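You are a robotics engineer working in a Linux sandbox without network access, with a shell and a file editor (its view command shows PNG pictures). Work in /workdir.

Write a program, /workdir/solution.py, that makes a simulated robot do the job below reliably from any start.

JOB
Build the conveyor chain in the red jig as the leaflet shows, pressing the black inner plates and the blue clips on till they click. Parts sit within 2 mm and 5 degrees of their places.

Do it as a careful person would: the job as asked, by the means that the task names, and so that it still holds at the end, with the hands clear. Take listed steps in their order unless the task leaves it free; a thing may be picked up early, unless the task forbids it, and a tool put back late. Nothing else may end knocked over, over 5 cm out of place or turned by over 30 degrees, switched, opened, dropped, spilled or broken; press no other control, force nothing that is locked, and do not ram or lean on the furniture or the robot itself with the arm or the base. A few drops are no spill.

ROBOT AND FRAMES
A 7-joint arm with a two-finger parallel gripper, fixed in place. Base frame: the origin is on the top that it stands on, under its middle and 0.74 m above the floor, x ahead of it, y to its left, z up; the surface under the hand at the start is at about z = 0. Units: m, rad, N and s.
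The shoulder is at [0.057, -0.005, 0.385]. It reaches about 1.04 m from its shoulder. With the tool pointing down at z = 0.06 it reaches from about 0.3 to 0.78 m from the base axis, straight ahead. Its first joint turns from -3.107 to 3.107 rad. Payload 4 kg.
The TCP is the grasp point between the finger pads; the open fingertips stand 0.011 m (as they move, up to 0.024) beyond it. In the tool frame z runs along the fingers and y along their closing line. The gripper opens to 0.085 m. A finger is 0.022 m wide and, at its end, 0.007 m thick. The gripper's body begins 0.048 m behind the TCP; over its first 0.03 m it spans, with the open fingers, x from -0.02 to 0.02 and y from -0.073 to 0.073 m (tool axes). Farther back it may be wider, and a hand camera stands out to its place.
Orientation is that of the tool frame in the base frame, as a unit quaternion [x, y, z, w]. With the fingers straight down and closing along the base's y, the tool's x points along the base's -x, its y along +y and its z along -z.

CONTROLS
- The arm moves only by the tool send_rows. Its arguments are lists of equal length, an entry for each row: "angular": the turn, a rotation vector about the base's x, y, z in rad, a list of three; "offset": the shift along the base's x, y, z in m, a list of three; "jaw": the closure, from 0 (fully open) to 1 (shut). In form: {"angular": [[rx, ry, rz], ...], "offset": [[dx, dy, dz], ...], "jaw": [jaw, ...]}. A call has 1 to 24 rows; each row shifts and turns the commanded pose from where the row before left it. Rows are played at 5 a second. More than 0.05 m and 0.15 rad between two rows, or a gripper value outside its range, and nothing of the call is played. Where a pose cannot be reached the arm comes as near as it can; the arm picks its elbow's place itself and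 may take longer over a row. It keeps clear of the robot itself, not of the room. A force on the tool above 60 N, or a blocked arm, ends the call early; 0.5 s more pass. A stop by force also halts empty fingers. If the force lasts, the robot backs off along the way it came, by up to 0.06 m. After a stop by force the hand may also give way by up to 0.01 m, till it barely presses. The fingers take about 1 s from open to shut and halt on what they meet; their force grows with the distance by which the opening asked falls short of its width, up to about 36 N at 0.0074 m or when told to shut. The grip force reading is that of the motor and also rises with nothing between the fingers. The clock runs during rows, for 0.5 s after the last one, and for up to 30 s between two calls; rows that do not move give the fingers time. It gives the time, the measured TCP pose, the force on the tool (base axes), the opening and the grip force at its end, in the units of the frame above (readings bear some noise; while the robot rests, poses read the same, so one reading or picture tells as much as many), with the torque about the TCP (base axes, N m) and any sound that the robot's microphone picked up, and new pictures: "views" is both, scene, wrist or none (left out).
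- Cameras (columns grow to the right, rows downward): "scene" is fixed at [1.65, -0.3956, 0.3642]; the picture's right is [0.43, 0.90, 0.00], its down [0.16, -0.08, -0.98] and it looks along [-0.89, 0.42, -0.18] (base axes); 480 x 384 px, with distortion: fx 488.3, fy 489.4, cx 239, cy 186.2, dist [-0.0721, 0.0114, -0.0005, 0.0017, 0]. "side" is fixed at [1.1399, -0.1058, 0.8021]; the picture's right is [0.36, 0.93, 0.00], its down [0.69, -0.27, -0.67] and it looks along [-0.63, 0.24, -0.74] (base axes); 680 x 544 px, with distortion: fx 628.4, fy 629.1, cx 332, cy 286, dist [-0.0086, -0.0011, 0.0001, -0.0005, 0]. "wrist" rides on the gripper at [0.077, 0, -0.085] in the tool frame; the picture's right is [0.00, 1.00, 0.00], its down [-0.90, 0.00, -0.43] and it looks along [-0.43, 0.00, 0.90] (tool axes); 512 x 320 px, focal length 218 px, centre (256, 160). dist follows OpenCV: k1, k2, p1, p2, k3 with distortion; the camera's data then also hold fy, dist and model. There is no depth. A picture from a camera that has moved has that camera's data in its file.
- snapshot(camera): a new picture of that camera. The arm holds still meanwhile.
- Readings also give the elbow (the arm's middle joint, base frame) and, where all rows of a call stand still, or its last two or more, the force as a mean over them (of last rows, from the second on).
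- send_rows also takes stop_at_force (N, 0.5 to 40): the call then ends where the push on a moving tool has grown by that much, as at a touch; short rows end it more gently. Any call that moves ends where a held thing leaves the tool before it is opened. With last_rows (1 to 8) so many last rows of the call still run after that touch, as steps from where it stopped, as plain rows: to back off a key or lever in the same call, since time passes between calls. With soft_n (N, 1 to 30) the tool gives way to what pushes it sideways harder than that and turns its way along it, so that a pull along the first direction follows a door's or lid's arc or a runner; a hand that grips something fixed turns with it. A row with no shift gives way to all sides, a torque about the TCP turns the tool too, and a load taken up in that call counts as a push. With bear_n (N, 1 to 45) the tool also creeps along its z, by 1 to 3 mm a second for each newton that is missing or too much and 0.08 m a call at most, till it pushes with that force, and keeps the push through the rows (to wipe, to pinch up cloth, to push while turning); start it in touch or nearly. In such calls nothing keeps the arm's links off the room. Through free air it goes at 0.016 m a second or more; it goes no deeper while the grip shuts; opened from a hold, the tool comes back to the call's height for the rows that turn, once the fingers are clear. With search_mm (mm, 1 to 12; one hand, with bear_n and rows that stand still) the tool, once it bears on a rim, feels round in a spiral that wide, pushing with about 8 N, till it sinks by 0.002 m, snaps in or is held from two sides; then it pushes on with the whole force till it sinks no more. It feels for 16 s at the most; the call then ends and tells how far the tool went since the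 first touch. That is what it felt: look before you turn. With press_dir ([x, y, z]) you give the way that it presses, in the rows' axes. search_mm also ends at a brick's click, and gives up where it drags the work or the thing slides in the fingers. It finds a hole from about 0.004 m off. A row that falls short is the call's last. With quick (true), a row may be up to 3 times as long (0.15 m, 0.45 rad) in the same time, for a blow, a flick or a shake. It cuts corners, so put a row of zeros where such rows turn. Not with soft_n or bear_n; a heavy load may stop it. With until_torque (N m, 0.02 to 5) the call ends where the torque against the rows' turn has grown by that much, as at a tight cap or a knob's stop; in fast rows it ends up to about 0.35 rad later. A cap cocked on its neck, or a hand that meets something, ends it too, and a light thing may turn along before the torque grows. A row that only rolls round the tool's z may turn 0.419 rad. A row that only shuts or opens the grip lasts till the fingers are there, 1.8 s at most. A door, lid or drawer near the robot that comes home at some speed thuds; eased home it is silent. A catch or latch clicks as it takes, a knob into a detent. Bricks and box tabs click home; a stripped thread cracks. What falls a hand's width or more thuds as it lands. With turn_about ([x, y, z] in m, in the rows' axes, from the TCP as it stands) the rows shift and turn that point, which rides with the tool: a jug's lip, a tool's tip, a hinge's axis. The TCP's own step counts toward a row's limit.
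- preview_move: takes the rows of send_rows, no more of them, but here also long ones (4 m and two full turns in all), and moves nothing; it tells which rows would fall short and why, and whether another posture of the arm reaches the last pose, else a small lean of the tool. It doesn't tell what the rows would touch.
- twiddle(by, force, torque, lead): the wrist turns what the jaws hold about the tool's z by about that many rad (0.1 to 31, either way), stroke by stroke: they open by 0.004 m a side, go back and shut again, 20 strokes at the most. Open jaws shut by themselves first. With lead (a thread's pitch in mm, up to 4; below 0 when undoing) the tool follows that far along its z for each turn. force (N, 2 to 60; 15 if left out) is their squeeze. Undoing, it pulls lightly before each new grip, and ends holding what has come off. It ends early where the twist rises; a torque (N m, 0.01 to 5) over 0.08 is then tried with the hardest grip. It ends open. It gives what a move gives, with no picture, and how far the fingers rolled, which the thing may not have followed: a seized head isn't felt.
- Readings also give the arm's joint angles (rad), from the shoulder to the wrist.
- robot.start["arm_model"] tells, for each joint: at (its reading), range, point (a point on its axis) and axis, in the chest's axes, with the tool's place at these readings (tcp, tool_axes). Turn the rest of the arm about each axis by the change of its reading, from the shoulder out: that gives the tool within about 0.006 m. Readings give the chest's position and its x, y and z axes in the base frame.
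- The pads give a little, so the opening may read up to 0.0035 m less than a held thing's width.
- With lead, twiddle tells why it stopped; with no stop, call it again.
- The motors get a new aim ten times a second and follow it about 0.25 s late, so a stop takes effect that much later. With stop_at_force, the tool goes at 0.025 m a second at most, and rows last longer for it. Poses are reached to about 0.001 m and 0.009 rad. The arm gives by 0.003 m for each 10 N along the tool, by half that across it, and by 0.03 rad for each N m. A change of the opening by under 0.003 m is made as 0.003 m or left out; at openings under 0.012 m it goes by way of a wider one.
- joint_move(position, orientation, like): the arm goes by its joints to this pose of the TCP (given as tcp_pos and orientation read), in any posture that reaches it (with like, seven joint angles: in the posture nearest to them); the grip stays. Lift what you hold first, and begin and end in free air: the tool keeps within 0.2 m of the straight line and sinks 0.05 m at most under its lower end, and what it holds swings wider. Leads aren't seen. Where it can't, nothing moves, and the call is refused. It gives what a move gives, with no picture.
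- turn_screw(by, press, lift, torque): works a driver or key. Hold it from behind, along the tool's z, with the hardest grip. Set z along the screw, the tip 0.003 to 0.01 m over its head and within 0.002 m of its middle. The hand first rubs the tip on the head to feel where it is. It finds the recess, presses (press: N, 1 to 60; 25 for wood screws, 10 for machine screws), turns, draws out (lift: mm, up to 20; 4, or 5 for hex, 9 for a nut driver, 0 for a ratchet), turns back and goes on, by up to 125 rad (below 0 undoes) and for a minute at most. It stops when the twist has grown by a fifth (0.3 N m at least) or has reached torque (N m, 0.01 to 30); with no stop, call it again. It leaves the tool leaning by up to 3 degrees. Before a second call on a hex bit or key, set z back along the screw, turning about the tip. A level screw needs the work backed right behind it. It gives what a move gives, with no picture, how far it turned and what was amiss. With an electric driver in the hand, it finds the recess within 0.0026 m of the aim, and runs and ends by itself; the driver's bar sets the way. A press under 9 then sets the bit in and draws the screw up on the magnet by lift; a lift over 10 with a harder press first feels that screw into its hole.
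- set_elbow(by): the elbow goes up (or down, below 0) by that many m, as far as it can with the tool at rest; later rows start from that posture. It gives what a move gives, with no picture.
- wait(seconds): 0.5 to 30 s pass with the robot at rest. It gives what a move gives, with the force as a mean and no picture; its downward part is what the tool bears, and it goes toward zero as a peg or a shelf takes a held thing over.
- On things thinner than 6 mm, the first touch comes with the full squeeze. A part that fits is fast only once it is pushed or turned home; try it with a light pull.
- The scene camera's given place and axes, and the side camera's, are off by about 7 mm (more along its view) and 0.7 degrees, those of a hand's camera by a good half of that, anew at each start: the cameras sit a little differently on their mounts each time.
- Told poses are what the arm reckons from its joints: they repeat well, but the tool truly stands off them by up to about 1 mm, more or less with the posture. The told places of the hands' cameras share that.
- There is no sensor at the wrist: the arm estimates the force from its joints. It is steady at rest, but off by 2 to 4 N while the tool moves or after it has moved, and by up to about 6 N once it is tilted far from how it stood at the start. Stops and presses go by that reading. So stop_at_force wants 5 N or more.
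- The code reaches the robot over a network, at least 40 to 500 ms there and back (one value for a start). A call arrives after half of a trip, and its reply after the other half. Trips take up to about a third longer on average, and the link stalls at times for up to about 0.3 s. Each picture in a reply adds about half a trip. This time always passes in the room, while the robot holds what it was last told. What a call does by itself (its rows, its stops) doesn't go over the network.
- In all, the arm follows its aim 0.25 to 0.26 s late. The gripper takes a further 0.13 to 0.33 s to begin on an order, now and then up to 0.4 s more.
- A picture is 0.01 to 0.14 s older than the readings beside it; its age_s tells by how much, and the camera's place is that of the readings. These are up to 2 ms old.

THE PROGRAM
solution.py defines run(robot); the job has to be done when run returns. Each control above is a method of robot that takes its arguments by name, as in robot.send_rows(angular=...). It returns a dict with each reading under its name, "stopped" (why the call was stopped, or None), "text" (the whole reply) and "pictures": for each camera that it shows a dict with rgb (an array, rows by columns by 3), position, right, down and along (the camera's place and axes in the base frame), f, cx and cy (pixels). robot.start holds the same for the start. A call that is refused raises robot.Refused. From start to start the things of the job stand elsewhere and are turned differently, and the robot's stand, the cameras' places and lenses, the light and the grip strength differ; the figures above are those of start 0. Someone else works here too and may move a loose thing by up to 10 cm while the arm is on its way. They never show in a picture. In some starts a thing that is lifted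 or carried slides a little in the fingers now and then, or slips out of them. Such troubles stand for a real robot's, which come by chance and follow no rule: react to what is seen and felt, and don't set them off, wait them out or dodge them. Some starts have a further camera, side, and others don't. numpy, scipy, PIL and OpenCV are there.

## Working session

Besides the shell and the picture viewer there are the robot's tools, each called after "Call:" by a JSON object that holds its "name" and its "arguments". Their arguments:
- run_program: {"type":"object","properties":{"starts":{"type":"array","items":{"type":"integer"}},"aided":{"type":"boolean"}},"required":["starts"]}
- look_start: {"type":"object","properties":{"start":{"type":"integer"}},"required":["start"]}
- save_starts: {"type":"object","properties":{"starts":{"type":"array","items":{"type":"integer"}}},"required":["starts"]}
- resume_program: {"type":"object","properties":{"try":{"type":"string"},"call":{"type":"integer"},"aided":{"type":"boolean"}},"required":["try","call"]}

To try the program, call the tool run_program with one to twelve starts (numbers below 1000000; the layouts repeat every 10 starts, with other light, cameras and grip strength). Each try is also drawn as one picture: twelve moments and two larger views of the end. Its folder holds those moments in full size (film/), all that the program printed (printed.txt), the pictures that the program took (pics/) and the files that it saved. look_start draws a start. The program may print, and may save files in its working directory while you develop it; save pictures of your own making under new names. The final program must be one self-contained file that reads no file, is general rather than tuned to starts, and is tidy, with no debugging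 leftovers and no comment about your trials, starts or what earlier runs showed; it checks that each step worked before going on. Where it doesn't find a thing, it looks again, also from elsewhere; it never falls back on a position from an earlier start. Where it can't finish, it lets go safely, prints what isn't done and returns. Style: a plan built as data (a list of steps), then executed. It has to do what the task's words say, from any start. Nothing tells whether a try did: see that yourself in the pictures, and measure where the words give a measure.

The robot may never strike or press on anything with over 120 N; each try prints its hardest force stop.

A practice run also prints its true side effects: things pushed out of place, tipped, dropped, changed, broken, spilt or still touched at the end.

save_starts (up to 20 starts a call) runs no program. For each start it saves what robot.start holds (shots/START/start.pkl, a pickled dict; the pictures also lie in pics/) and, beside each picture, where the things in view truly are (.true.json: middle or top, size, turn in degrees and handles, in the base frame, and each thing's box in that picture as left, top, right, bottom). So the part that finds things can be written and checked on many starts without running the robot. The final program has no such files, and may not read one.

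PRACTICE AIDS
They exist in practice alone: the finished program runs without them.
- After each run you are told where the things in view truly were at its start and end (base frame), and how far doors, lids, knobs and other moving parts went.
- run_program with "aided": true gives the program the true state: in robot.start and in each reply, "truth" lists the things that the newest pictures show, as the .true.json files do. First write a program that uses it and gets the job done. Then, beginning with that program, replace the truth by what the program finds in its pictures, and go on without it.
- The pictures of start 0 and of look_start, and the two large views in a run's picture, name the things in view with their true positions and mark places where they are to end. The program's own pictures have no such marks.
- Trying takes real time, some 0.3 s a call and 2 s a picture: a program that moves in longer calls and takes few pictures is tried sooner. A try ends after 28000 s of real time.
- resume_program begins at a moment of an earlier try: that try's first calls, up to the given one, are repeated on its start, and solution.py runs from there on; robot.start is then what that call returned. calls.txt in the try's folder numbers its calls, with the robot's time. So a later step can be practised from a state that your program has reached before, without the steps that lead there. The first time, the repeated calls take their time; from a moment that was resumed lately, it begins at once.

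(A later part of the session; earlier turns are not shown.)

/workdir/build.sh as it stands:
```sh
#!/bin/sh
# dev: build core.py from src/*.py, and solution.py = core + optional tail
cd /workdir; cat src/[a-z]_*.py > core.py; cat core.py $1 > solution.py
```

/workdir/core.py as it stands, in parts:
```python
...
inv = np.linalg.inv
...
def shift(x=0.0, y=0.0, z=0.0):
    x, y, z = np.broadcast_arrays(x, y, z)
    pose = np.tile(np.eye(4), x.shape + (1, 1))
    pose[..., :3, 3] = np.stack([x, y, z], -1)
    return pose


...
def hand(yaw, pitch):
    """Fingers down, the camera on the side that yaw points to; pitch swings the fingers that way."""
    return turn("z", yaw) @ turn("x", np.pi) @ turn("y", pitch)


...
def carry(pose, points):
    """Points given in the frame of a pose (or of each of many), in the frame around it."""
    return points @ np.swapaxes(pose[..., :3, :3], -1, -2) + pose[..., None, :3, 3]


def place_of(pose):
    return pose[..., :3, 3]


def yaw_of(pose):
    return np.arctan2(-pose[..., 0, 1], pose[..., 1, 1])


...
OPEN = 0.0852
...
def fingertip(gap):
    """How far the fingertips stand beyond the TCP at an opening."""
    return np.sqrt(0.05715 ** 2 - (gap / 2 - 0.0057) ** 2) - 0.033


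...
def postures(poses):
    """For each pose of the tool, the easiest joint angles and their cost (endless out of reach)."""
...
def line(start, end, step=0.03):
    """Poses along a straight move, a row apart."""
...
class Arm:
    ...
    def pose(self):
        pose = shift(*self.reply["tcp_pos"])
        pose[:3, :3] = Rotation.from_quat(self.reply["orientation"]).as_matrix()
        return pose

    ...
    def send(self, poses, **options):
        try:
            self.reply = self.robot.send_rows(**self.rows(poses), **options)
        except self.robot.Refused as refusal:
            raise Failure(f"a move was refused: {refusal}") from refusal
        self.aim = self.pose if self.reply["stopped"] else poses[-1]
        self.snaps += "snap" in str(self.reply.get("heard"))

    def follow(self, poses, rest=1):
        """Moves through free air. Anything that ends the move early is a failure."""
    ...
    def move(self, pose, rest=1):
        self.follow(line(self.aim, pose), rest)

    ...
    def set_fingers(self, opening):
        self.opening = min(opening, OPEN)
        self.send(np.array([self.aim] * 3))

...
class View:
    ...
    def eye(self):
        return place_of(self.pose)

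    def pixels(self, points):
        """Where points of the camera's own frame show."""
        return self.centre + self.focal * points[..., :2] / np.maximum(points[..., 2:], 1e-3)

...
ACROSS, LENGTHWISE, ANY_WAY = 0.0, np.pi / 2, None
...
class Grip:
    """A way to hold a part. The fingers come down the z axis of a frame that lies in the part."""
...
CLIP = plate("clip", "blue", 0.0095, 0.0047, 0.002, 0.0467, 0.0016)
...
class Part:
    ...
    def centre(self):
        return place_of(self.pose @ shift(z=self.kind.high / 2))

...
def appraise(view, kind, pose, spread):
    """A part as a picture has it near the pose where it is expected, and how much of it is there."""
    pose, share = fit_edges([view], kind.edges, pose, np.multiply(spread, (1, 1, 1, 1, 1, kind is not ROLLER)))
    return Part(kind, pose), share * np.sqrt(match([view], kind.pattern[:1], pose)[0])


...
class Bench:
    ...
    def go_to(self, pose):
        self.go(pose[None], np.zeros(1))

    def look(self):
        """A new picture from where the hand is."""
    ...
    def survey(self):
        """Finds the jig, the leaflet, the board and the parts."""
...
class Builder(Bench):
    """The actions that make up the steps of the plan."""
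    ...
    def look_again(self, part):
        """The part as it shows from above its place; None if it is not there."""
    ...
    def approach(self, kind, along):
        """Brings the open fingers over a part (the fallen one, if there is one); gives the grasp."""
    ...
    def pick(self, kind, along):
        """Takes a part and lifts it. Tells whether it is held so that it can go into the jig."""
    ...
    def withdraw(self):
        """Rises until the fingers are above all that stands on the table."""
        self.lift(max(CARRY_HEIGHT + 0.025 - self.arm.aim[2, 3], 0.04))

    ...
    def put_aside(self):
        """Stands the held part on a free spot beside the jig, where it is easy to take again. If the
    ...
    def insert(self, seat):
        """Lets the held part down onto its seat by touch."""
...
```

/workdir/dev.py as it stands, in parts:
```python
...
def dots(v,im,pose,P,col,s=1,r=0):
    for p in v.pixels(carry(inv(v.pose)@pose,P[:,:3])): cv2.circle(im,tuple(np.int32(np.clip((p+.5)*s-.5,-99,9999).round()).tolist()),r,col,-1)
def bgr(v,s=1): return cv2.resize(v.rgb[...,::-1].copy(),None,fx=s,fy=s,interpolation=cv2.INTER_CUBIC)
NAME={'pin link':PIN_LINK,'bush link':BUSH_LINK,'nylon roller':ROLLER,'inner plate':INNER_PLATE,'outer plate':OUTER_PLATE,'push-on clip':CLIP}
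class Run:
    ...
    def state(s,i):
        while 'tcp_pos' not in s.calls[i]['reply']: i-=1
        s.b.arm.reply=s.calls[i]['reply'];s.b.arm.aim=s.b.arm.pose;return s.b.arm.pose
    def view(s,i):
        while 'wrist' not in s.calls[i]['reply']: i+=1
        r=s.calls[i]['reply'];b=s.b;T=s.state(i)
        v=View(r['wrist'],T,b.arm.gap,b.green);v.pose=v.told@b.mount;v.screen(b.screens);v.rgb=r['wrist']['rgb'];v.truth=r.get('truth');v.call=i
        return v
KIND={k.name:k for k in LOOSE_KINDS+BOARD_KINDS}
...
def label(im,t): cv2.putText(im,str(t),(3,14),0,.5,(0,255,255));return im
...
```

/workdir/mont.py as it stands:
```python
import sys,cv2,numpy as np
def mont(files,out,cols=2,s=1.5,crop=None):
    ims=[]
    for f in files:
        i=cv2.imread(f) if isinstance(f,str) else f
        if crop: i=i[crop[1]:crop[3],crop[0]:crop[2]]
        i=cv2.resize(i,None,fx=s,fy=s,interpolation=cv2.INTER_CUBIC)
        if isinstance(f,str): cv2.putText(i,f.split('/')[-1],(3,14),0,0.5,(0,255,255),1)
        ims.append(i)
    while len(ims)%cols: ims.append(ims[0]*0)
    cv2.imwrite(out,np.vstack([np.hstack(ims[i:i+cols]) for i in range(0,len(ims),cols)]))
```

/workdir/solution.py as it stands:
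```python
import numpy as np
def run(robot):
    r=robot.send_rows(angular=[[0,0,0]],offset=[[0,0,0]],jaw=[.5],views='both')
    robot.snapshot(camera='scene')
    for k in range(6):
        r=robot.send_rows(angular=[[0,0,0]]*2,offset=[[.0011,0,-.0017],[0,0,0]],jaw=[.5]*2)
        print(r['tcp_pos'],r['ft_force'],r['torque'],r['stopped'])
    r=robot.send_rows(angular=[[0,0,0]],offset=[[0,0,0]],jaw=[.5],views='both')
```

Call:
{"name": "resume_program", "arguments": {"try": "015_start39", "call": 430, "aided": true}}

```text
start 39: the program ran to its end; ended at 1176 s after 9 calls; force stops 0; side effects: none; picture: runs/016_start39/film.png
truly, at the start (base frame, m): pin link middle [0.8, 0.035, 0.02], turned 112.0 degrees; outer plate middle [0.171, 0.226, 0.02], turned 8.0 degrees; pin link middle [0.713, 0.174, 0.02], turned 40.0 degrees; outer plate middle [0.156, 0.335, 0.02], turned 8.0 degrees; bush link middle [0.481, 0.066, 0.012], turned 164.0 degrees; bush link middle [0.588, 0.364, 0.012], turned -170.0 degrees; bush link middle [0.765, 0.271, 0.012], turned 117.0 degrees; nylon roller middle [0.561, 0.166, 0.008], turned -32.0 degrees; nylon roller middle [0.408, 0.076, 0.008], turned -154.0 degrees; nylon roller middle [0.502, 0.158, 0.008], turned 149.0 degrees; nylon roller middle [0.84, 0.18, 0.008], turned -143.0 degrees; nylon roller middle [0.447, 0.122, 0.008], turned 61.0 degrees; nylon roller middle [0.614, 0.436, 0.008], turned 78.0 degrees; push-on clip middle [0.163, 0.28, 0.019], turned 8.0 degrees; push-on clip middle [0.148, 0.389, 0.019], turned 8.0 degrees; inner plate middle [0.276, 0.24, 0.02], turned 8.0 degrees
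truly, at the end (base frame, m): pin link middle [0.55, 0.235, 0.032], turned 0.0 degrees; outer plate middle [0.171, 0.226, 0.02], turned 8.0 degrees; pin link middle [0.45, 0.235, 0.032], turned 180.0 degrees; outer plate middle [0.156, 0.335, 0.02], turned 8.0 degrees; bush link middle [0.4, 0.235, 0.028], turned -180.0 degrees; bush link middle [0.5, 0.235, 0.028], turned -1.0 degrees; bush link middle [0.6, 0.235, 0.028], turned 180.0 degrees; nylon roller middle [0.525, 0.235, 0.028], turned -91.0 degrees; nylon roller middle [0.475, 0.236, 0.028], turned -5.0 degrees; nylon roller middle [0.425, 0.235, 0.028], turned 146.0 degrees; nylon roller middle [0.625, 0.235, 0.028], turned -104.0 degrees; nylon roller middle [0.375, 0.236, 0.028], turned 59.0 degrees; nylon roller middle [0.575, 0.235, 0.028], turned -6.0 degrees; push-on clip middle [0.163, 0.28, 0.019], turned 8.0 degrees; push-on clip middle [0.148, 0.389, 0.019], turned 8.0 degrees; inner plate middle [0.4, 0.235, 0.039], turned -180.0 degrees
[0.3525, 0.2974, 0.0292] [-2.8, 0.6, 6.6] [-0.18, 0.04, 0.05] None
[0.3525, 0.2976, 0.0291] [-5.0, 0.4, 11.7] [-0.33, 0.04, -0.01] None
[0.3526, 0.2978, 0.029] [-6.8, -0.6, 14.9] [-0.43, 0.15, -0.05] None
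[0.3528, 0.2977, 0.0286] [-8.8, -0.2, 20.2] [-0.62, 0.15, -0.1] None
[0.3528, 0.2978, 0.0286] [-10.5, 0.2, 22.9] [-0.73, 0.14, -0.15] None
[0.3529, 0.2978, 0.0285] [-12.7, 0.3, 27.8] [-0.88, 0.13, -0.22] None
```

```bash
cd /workdir && cp tmp/keep_solution.py solution.py; ls runs/016_start39/pics runs/016_start39/film | head -40; python3 - <<'E'
import cv2,glob,numpy as np
f=sorted(glob.glob('/workdir/runs/016_start39/pics/*.png'))[-2:];print(f)
ims=[cv2.resize(cv2.imread(x),None,fx=2,fy=2,interpolation=cv2.INTER_CUBIC) for x in f]
h=max(i.shape[0] for i in ims);cv2.imwrite('/workdir/tmp/a.png',np.hstack([np.pad(i,((0,h-i.shape[0]),(0,0),(0,0))) for i in ims]))
E
```

```text
runs/016_start39/film:
00_0s.png
01_38s.png
02_95s.png
03_141s.png
04_218s.png
05_309s.png
06_488s.png
07_677s.png
08_845s.png
09_990s.png
10_1166s.png
11_1176s.png

runs/016_start39/pics:
488_scene.json
488_scene.png
488_wrist.json
488_wrist.png
489_scene.json
489_scene.png
496_scene.json
496_scene.png
496_wrist.json
496_wrist.png
['/workdir/runs/016_start39/pics/496_scene.png', '/workdir/runs/016_start39/pics/496_wrist.png']
```

View /workdir/tmp/a.png

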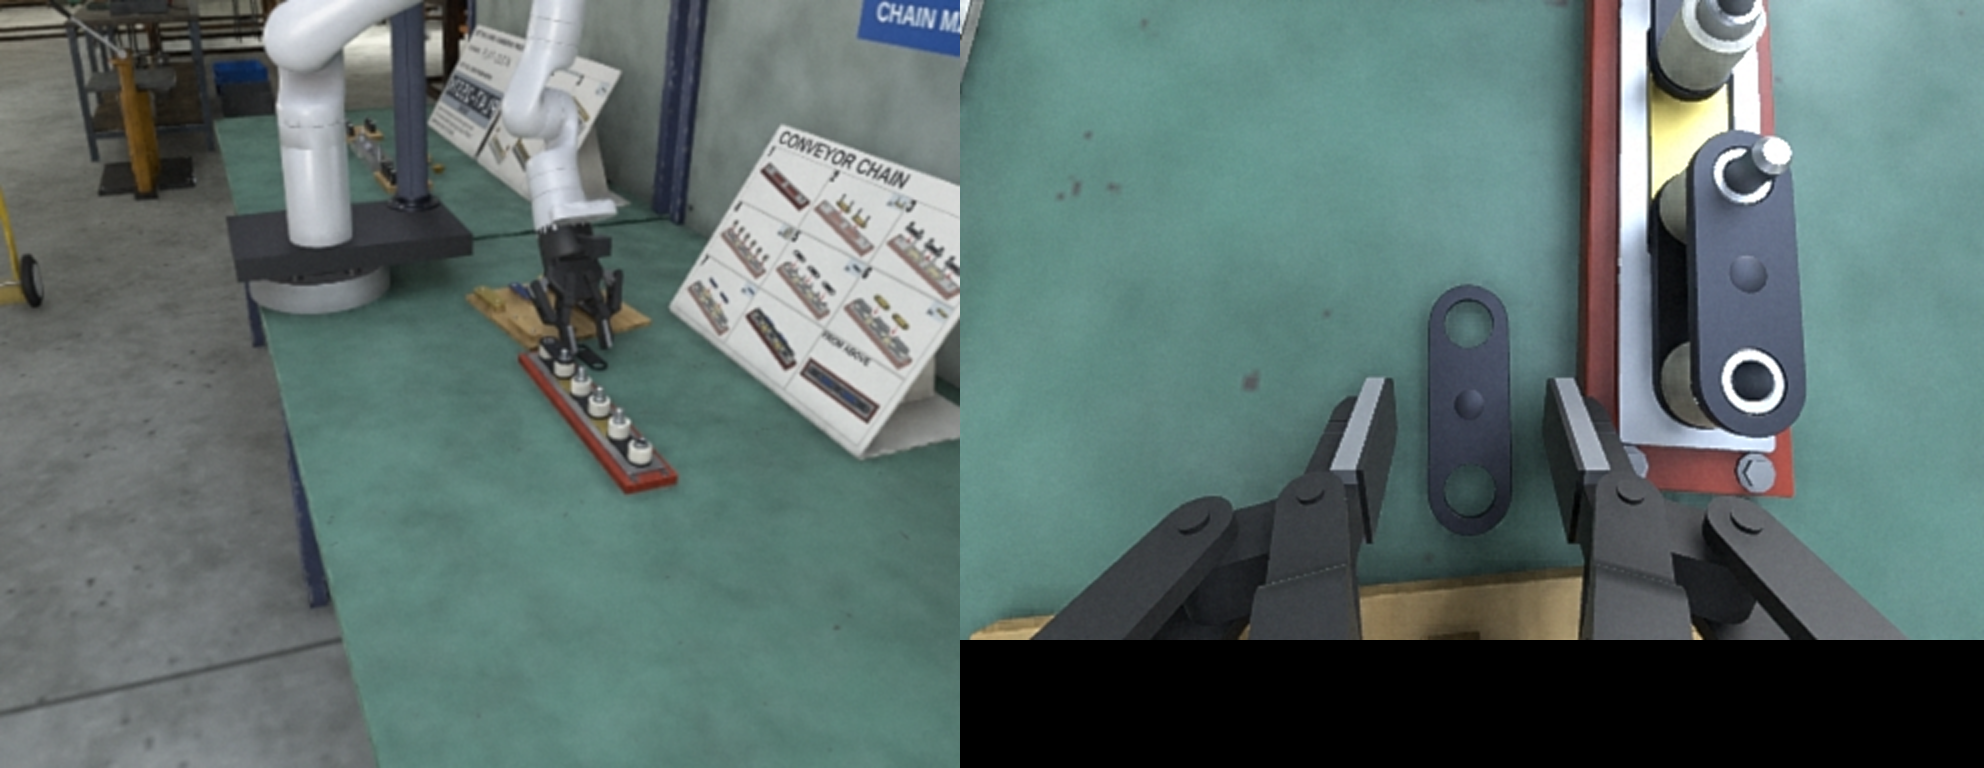

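```bash
cd /workdir && export OMP_NUM_THREADS=1; cat > tmp/sf.py <<'E'
"usage: sf.py RUN:call ... : the last 4 views of a 'fallen' note with the fitted pose (magenta) and the true centre (red)"
import sys;sys.path.insert(0,'/workdir')
from dev import *
ims=[];RR={}
for a in sys.argv[1:]:
    d,c=a.split(':');R=RR[d]=RR.get(d) or Run('runs/'+d);n=[n for n in R.notes if n['call']==int(c) and n['tag']=='fallen'][0];K=KIND[n['kind']];P=Part(K,n['pose'] if n['pose'] is not None else shift(*n['place']));tt=[]
    V=[R.view(i) for i in [p for p in R.pics if p<=int(c)][-4:]]
    for v in V:
        im=bgr(v,3);dots(v,im,P.pose,K.edges,(255,0,255),3,1)
        T=sorted([t for t in v.truth if NAME.get(t['name']) is K],key=lambda t:np.linalg.norm(t['centre']-P.centre))[:1]
        for t in T: dots(v,im,np.eye(4),np.array([t['centre']]),(0,0,255),3,3);tt.append((t['centre'],t.get('tilt')))
        c0=np.int32(3*v.pixels(carry(inv(v.pose),P.centre[None]))[0]);x,y=np.clip(c0-170,0,(1536-340,960-340));ims.append(label(im[y:y+340,x:x+340].copy(),'%s:%d'%(d[4:],v.call)))
    ims+=[ims[0]*0]*(-len(ims)%4);print(a,'fit',P.centre,'true',tt[:1],tt[-1:])
mont(ims,'tmp/a.png',4,1)
E
python3 tmp/sf.py 015_start32:140 015_start32:187 015_start38:542 015_start38:615; python3 - <<'E'
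import sys;sys.path.insert(0,'/workdir')
from dev import *
R=Run('runs/015_start35');print('jig',R.b.jig[:2,3],yaw_of(R.b.jig))
for i in (190,191,192): print((inv(R.b.jig)@R.state(i))[:3,3])
E
sed -n '/^ *193 /,/^ *300 /p' runs/015_start35/trace.txt | cut -c1-130 | head -5
```

```text
015_start32:140 fit [0.196 0.193 0.012] true [([0.196, 0.195, 0.011], 90)] [([0.196, 0.195, 0.011], 90)]
015_start32:187 fit [0.197 0.194 0.013] true [([0.196, 0.195, 0.011], 90)] [([0.196, 0.195, 0.011], 90)]
015_start38:542 fit [-0.002  0.406  0.017] true [([-0.003, 0.406, 0.016], 54)] [([-0.003, 0.406, 0.016], 54)]
015_start38:615 fit [0.005 0.279 0.02 ] true [([0.004, 0.28, 0.019], 0)] [([0.004, 0.28, 0.019], 0)]
jig [ 0.484 -0.152] -0.7846172474734925
[0.104 0.095 0.027]
[0.104 0.094 0.067]
[0.104 0.094 0.066]
193   473  ## fit the roller at +25 mm, attempt 1: DROP injected
202   494    fallen kind=roller place=[103.9, 94.2, -0.1] score=0.78 at=[104.2, 94.6, 0.3] tilt=0.00
204   503  grasp at [0.625, -0.159, 0.0] cost 0.1 grip 0 pitch 0.0 direct 1 q=[-0.4, 1.0, -0.2, 1.3, 0.2, 0.8, 0.6] ideal=[-0.3, 1
210   519    inhand kind=roller best=0 score=0.81 first=0.81 d=[0.7, -0.0, -0.1, -1.1, 5.7, -0.0]
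212   524    touch miss=[0.8, 0.1, 20.7, -0.7, -4.5, 3.6]
```

View /workdir/tmp/a.png

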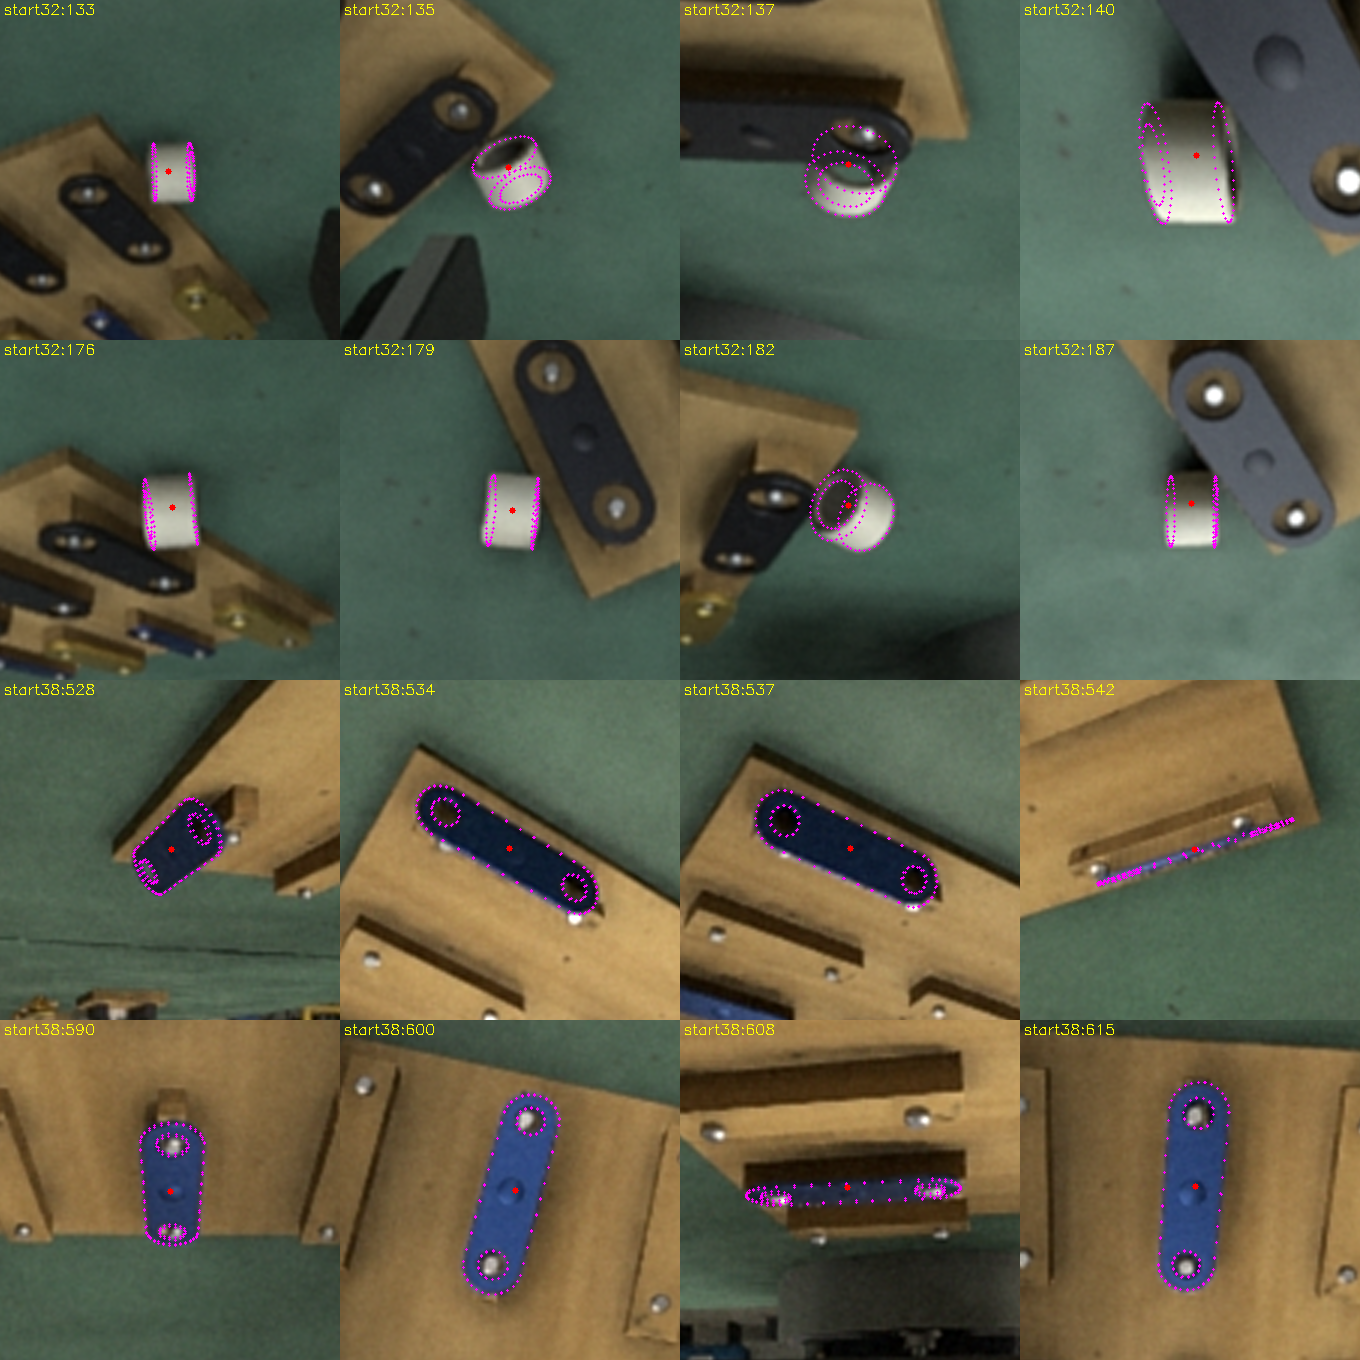

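```bash
cd /workdir
cat > tail_exp.py <<'E'


def run(robot):
    b = Builder(robot); b.survey(); arm = b.arm
    out = open('exp.txt', 'w')
    def say(*a): print(*a, file=out, flush=True)
    def trial(part, closing, width, pitch, dz, under, x=0.0):
        g = Grip(shift(x), closing, width, 0.0, 0.002)
        pad = 0.008
        lift = 0.011 * abs(np.sin(pitch)) if closing == ACROSS else 0.0
        tools = part.pose @ shift(x, 0, dz + lift) @ hand(closing + np.array([0, np.pi]), pitch) @ shift(z=-fingertip(width))
        tool = tools[postures(tools)[1].argmin()]
        arm.opening = min(width + 0.012, OPEN)
        up = shift(z=0.03) @ tool
        if np.linalg.norm(place_of(arm.aim) - place_of(up)) > 0.05 or np.abs(arm.aim[:3, :3] - up[:3, :3]).max() > 0.5: b.go_to(shift(z=0.06) @ tool)
        arm.move(shift(z=0.015) @ tool, rest=3); arm.follow(line(arm.aim, tool, 0.003), rest=2) if dz > -0.0025 else arm.send(np.concatenate([line(arm.aim, tool, 0.003), [tool] * 2]))
        z0 = arm.pose[2, 3]; f0 = arm.reply['ft_force'][2]
        arm.set_fingers(width - under); g1 = arm.gap; f1 = arm.reply['ft_force'][2]; z1 = arm.pose[2, 3]; gf = arm.reply['gripper_force']
        g2 = 0
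        if abs(g1 - width) < 0.0009:
            arm.send(np.concatenate([line(arm.aim, shift(z=0.003 - min(dz, 0)) @ arm.aim, 0.002), [shift(z=0.003 - min(dz, 0)) @ arm.aim] * 3]), views='wrist'); g2 = arm.gap
            zt = min((t for t in arm.reply['truth'] if 'clip' in t['name']), key=lambda t: np.linalg.norm(t['centre'] - part.centre))['centre'][2]
            arm.send(np.array([shift(z=-0.002) @ arm.aim] * 2))
        else: zt = 0
        say('%s pitch %.2f dz %.1f (is %.1f) under %.1f: gap %.1f %.1f grip %.0f fz %.0f>%.0f rise %.1f z %.3f' % ('across' if closing == ACROSS else 'length', pitch, dz * 1e3, (z0 - tool[2, 3] + dz) * 1e3, under * 1e3, g1 * 1e3, g2 * 1e3, gf, f0, f1, (z1 - z0) * 1e3, zt))
        arm.set_fingers(min(width + 0.012, OPEN)); arm.move(shift(z=0.03) @ tool)
        v = b.look(); new, s = appraise(v, CLIP, part.pose, (0.002, 0.002, 0.0001, 0, 0, 0.06))
        if s > 0.4: part.pose = new.pose
    g = b.approach(CLIP, 0.05); part = g.part
    say('rail', part.pose[:3, 3])
    for pitch, under in ((0, 0.002), (0, 0.009), (0.4, 0.002), (-0.4, 0.004)):
        for dz in (0.0008, 0.0002, -0.0004) if pitch == 0 else (0.0006,):
            trial(part, LENGTHWISE, 0.069, pitch, dz, under)
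    b.withdraw(); b.pick(CLIP, 0.05); part = b.put_aside(); b.parts.append(part); part = b.look_again(part) or part
    say('table', part.pose[:3, 3])
    for pitch, dz, under in ((0, 0, .002), (0, -.001, .002), (0, -.003, .002), (0, 0, .009), (0, -.002, .009), (0, -.004, .009), (.15, 0, .009), (.3, 0, .009), (.3, .0007, .009), (.3, -.002, .009), (0, -.001, .019)):
        trial(part, ACROSS, 0.019, pitch, dz, under)
    for pitch, dz, under in ((0, 0, .002), (0, -.002, .002), (0, 0, .009), (0, -.002, .009)):
        trial(part, LENGTHWISE, 0.069, pitch, dz, under)
E
./build.sh tail_exp.py
```

```text
(no output)
```

Call:
{"name": "run_program", "arguments": {"starts": [39,35], "aided": true}}

```text
start 39: the program ran to its end; ended at 407 s after 202 calls; force stops 2, the hardest at 60 N; side effects: none; picture: runs/017_start39/film.png
truly, at the start (base frame, m): pin link middle [0.8, 0.035, 0.02], turned 112.0 degrees; outer plate middle [0.171, 0.226, 0.02], turned 8.0 degrees; pin link middle [0.713, 0.174, 0.02], turned 40.0 degrees; outer plate middle [0.156, 0.335, 0.02], turned 8.0 degrees; bush link middle [0.481, 0.066, 0.012], turned 164.0 degrees; bush link middle [0.588, 0.364, 0.012], turned -170.0 degrees; bush link middle [0.765, 0.271, 0.012], turned 117.0 degrees; nylon roller middle [0.561, 0.166, 0.008], turned -32.0 degrees; nylon roller middle [0.408, 0.076, 0.008], turned -154.0 degrees; nylon roller middle [0.502, 0.158, 0.008], turned 149.0 degrees; nylon roller middle [0.84, 0.18, 0.008], turned -143.0 degrees; nylon roller middle [0.447, 0.122, 0.008], turned 61.0 degrees; nylon roller middle [0.614, 0.436, 0.008], turned 78.0 degrees; push-on clip middle [0.163, 0.28, 0.019], turned 8.0 degrees; push-on clip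 middle [0.148, 0.389, 0.019], turned 8.0 degrees; inner plate middle [0.276, 0.24, 0.02], turned 8.0 degrees
truly, at the end (base frame, m): pin link middle [0.8, 0.035, 0.02], turned 112.0 degrees; outer plate middle [0.169, 0.225, 0.02], turned 8.0 degrees; pin link middle [0.713, 0.174, 0.02], turned 40.0 degrees; outer plate middle [0.154, 0.334, 0.02], turned 8.0 degrees; bush link middle [0.481, 0.066, 0.012], turned 164.0 degrees; bush link middle [0.588, 0.364, 0.012], turned -170.0 degrees; bush link middle [0.765, 0.271, 0.012], turned 117.0 degrees; nylon roller middle [0.561, 0.166, 0.008], turned -32.0 degrees; nylon roller middle [0.408, 0.076, 0.008], turned -154.0 degrees; nylon roller middle [0.502, 0.158, 0.008], turned 149.0 degrees; nylon roller middle [0.84, 0.18, 0.008], turned -143.0 degrees; nylon roller middle [0.447, 0.122, 0.008], turned 61.0 degrees; nylon roller middle [0.614, 0.436, 0.008], turned 78.0 degrees; push-on clip middle [0.424, 0.35, 0.001], turned 10.0 degrees; push-on clip middle [0.147, 0.389, 0.019], turned 8.0 degrees; inner plate middle [0.274, 0.24, 0.02], turned 8.0 degrees

start 35: the program ran to its end; ended at 403 s after 206 calls; force stops 0; side effects: none; picture: runs/017_start35/film.png
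truly, at the start (base frame, m): pin link middle [0.709, -0.294, 0.02], turned -67.0 degrees; outer plate middle [0.263, 0.11, 0.02], turned -45.0 degrees; pin link middle [0.644, -0.503, 0.02], turned -112.0 degrees; outer plate middle [0.34, 0.188, 0.02], turned -45.0 degrees; bush link middle [0.803, -0.193, 0.012], turned -75.0 degrees; bush link middle [0.393, -0.23, 0.012], turned -116.0 degrees; bush link middle [0.62, -0.342, 0.012], turned -91.0 degrees; nylon roller middle [0.455, 0.307, 0.008], turned -85.0 degrees; nylon roller middle [0.625, -0.159, 0.008], turned -62.0 degrees; nylon roller middle [0.447, 0.031, 0.008], turned -104.0 degrees; nylon roller middle [0.332, -0.196, 0.008], turned 44.0 degrees; nylon roller middle [0.505, -0.018, 0.008], turned -82.0 degrees; nylon roller middle [0.522, -0.094, 0.008], turned -111.0 degrees; push-on clip middle [0.302, 0.149, 0.019], turned -45.0 degrees; push-on clip middle [0.379, 0.227, 0.019], turned -45.0 degrees; inner plate middle [0.338, 0.036, 0.02], turned -45.0 degrees
truly, at the end (base frame, m): pin link middle [0.709, -0.294, 0.02], turned -67.0 degrees; outer plate middle [0.263, 0.11, 0.02], turned -45.0 degrees; pin link middle [0.644, -0.503, 0.02], turned -112.0 degrees; outer plate middle [0.34, 0.188, 0.02], turned -45.0 degrees; bush link middle [0.803, -0.193, 0.012], turned -75.0 degrees; bush link middle [0.393, -0.23, 0.012], turned -116.0 degrees; bush link middle [0.62, -0.342, 0.012], turned -91.0 degrees; nylon roller middle [0.455, 0.307, 0.008], turned -85.0 degrees; nylon roller middle [0.625, -0.159, 0.008], turned -62.0 degrees; nylon roller middle [0.447, 0.031, 0.008], turned -104.0 degrees; nylon roller middle [0.332, -0.196, 0.008], turned 44.0 degrees; nylon roller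 middle [0.505, -0.018, 0.008], turned -82.0 degrees; nylon roller middle [0.522, -0.094, 0.008], turned -111.0 degrees; push-on clip middle [0.301, 0.149, 0.019], turned -45.0 degrees; push-on clip middle [0.503, -0.311, 0.001], turned -43.0 degrees; inner plate middle [0.338, 0.036, 0.02], turned -45.0 degrees
```

```bash
cd /workdir && cat runs/017_start39/exp.txt runs/017_start35/exp.txt
```

```text
rail [0.16228863 0.27939645 0.01791552]
length pitch 0.00 dz 0.8 (is 1.1) under 2.0: gap 67.6 0.0 grip 0 fz 0>3 rise 1.3 z 0.000
length pitch 0.00 dz 0.2 (is -0.2) under 2.0: gap 64.8 0.0 grip 4 fz 1>8 rise 3.4 z 0.000
length pitch 0.00 dz -0.4 (is -0.7) under 2.0: gap 64.4 0.0 grip 0 fz -0>3 rise 4.5 z 0.000
length pitch 0.00 dz 0.8 (is 0.5) under 9.0: gap 52.8 0.0 grip 11 fz 0>7 rise 6.8 z 0.000
length pitch 0.00 dz 0.2 (is -0.0) under 9.0: gap 60.1 0.0 grip 6 fz 1>12 rise 4.5 z 0.000
length pitch 0.00 dz -0.4 (is -0.0) under 9.0: gap 58.0 0.0 grip 1 fz 0>4 rise 5.2 z 0.000
length pitch 0.40 dz 0.6 (is 0.3) under 2.0: gap 70.8 0.0 grip 20 fz 0>1 rise 0.3 z 0.000
length pitch -0.40 dz 0.6 (is 1.0) under 4.0: gap 65.2 0.0 grip 0 fz 1>-0 rise 4.6 z 0.000
table [4.19495599e-01 3.43796142e-01 3.59696638e-04]
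across pitch 0.00 dz 0.0 (is -0.3) under 2.0: gap 17.2 0.0 grip 1 fz 0>4 rise 1.8 z 0.000
across pitch 0.00 dz -1.0 (is -0.3) under 2.0: gap 14.8 0.0 grip 3 fz 3>7 rise 2.3 z 0.000
across pitch 0.00 dz -3.0 (is -0.6) under 2.0: gap 16.0 0.0 grip 10 fz 5>11 rise 2.4 z 0.000
across pitch 0.00 dz 0.0 (is -0.3) under 9.0: gap 9.9 0.0 grip 0 fz 0>1 rise 2.6 z 0.000
across pitch 0.00 dz -2.0 (is -0.4) under 9.0: gap 9.9 0.0 grip 0 fz 4>7 rise 2.4 z 0.000
across pitch 0.00 dz -4.0 (is -0.5) under 9.0: gap 6.9 0.0 grip 2 fz 10>12 rise 2.5 z 0.000
across pitch 0.15 dz 0.0 (is -0.2) under 9.0: gap 19.2 19.2 grip 30 fz 1>2 rise 0.7 z 0.003
across pitch 0.30 dz 0.0 (is -0.2) under 9.0: gap 18.8 18.8 grip 35 fz 1>1 rise 0.4 z 0.004
across pitch 0.30 dz 0.7 (is 0.5) under 9.0: gap 18.3 18.3 grip 33 fz 2>2 rise 0.3 z 0.003
across pitch 0.30 dz -2.0 (is -0.7) under 9.0: gap 18.8 18.8 grip 34 fz 5>6 rise 0.9 z 0.004
across pitch 0.00 dz -1.0 (is -0.6) under 19.0: gap 0.0 0.0 grip 32 fz 4>2 rise 2.5 z 0.000
length pitch 0.00 dz 0.0 (is 0.8) under 2.0: gap 67.2 0.0 grip 2 fz -1>2 rise 1.2 z 0.000
length pitch 0.00 dz -2.0 (is -2.0) under 2.0: gap 64.8 0.0 grip 2 fz 1>8 rise 5.1 z 0.000
length pitch 0.00 dz 0.0 (is 0.5) under 9.0: gap 57.3 0.0 grip 3 fz -0>8 rise 4.5 z 0.000
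length pitch 0.00 dz -2.0 (is -1.8) under 9.0: gap 60.3 0.0 grip 4 fz 0>10 rise 5.8 z 0.000
rail [0.37848413 0.22728169 0.01804014]
length pitch 0.00 dz 0.8 (is 0.4) under 2.0: gap 66.8 0.0 grip 1 fz 2>4 rise 1.7 z 0.000
length pitch 0.00 dz 0.2 (is -0.4) under 2.0: gap 67.2 0.0 grip 2 fz 3>6 rise 2.1 z 0.000
length pitch 0.00 dz -0.4 (is -0.1) under 2.0: gap 67.2 0.0 grip 0 fz 1>4 rise 2.0 z 0.000
length pitch 0.00 dz 0.8 (is 0.7) under 9.0: gap 60.3 0.0 grip 2 fz 1>6 rise 3.4 z 0.000
length pitch 0.00 dz 0.2 (is 0.2) under 9.0: gap 56.8 0.0 grip 3 fz 1>8 rise 4.9 z 0.000
length pitch 0.00 dz -0.4 (is -0.5) under 9.0: gap 60.1 0.0 grip 0 fz 2>0 rise 5.0 z 0.000
length pitch 0.40 dz 0.6 (is 0.8) under 2.0: gap 67.6 0.0 grip 1 fz 2>3 rise 0.8 z 0.000
length pitch -0.40 dz 0.6 (is 1.2) under 4.0: gap 66.4 0.0 grip 2 fz 2>5 rise 1.6 z 0.000
table [ 4.91751790e-01 -3.15936470e-01  2.91026306e-04]
across pitch 0.00 dz 0.0 (is -0.6) under 2.0: gap 17.2 0.0 grip 1 fz 0>2 rise 1.8 z 0.000
across pitch 0.00 dz -1.0 (is -1.0) under 2.0: gap 13.2 0.0 grip 2 fz 2>5 rise 2.4 z 0.000
across pitch 0.00 dz -3.0 (is -1.1) under 2.0: gap 17.2 0.0 grip 1 fz 5>8 rise 2.0 z 0.000
across pitch 0.00 dz 0.0 (is 0.0) under 9.0: gap 9.7 0.0 grip 0 fz 1>3 rise 1.7 z 0.000
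across pitch 0.00 dz -2.0 (is -1.0) under 9.0: gap 9.9 0.0 grip 0 fz 6>1 rise 2.8 z 0.000
across pitch 0.00 dz -4.0 (is -1.0) under 9.0: gap 9.7 0.0 grip 0 fz 8>11 rise 2.5 z 0.000
across pitch 0.15 dz 0.0 (is -0.6) under 9.0: gap 18.8 18.8 grip 33 fz 1>1 rise 0.6 z 0.004
across pitch 0.30 dz 0.0 (is 0.4) under 9.0: gap 10.4 0.0 grip 0 fz 2>4 rise 1.1 z 0.000
across pitch 0.30 dz 0.7 (is 0.4) under 9.0: gap 8.8 0.0 grip 0 fz 1>2 rise 1.1 z 0.000
across pitch 0.30 dz -2.0 (is -1.2) under 9.0: gap 18.8 18.8 grip 30 fz 5>5 rise 0.6 z 0.004
across pitch 0.00 dz -1.0 (is -1.1) under 19.0: gap 0.0 0.0 grip 29 fz 1>5 rise 2.2 z 0.000
length pitch 0.00 dz 0.0 (is 0.0) under 2.0: gap 67.2 0.0 grip 0 fz 3>4 rise 1.4 z 0.000
length pitch 0.00 dz -2.0 (is -1.9) under 2.0: gap 67.6 0.0 grip 2 fz 1>6 rise 3.1 z 0.000
length pitch 0.00 dz 0.0 (is 0.2) under 9.0: gap 60.8 0.0 grip 2 fz 1>5 rise 3.3 z 0.000
length pitch 0.00 dz -2.0 (is -2.3) under 9.0: gap 57.3 0.0 grip 4 fz 2>10 rise 6.6 z 0.000
```

```bash
cd /workdir; ls; cat build.sh; wc -l src/*
```

```text
__pycache__
build.sh
core.py
dev.py
devlog.py
dims.py
dims2.py
geo.py
mont.py
pics
runs
shots
solution.py
src
start0
tail_dev.py
tail_drop.py
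tail_exp.py
tail_survey.py
tmp
xlib.py
#!/bin/sh
# dev: build core.py from src/*.py, and solution.py = core + optional tail
cd /workdir; cat src/[a-z]_*.py > core.py; cat core.py $1 > solution.py
  126 src/a_geometry.py
  211 src/b_arm.py
  240 src/c_vision.py
  347 src/d_things.py
  246 src/e_bench.py
  400 src/f_builder.py
 1570 total
```

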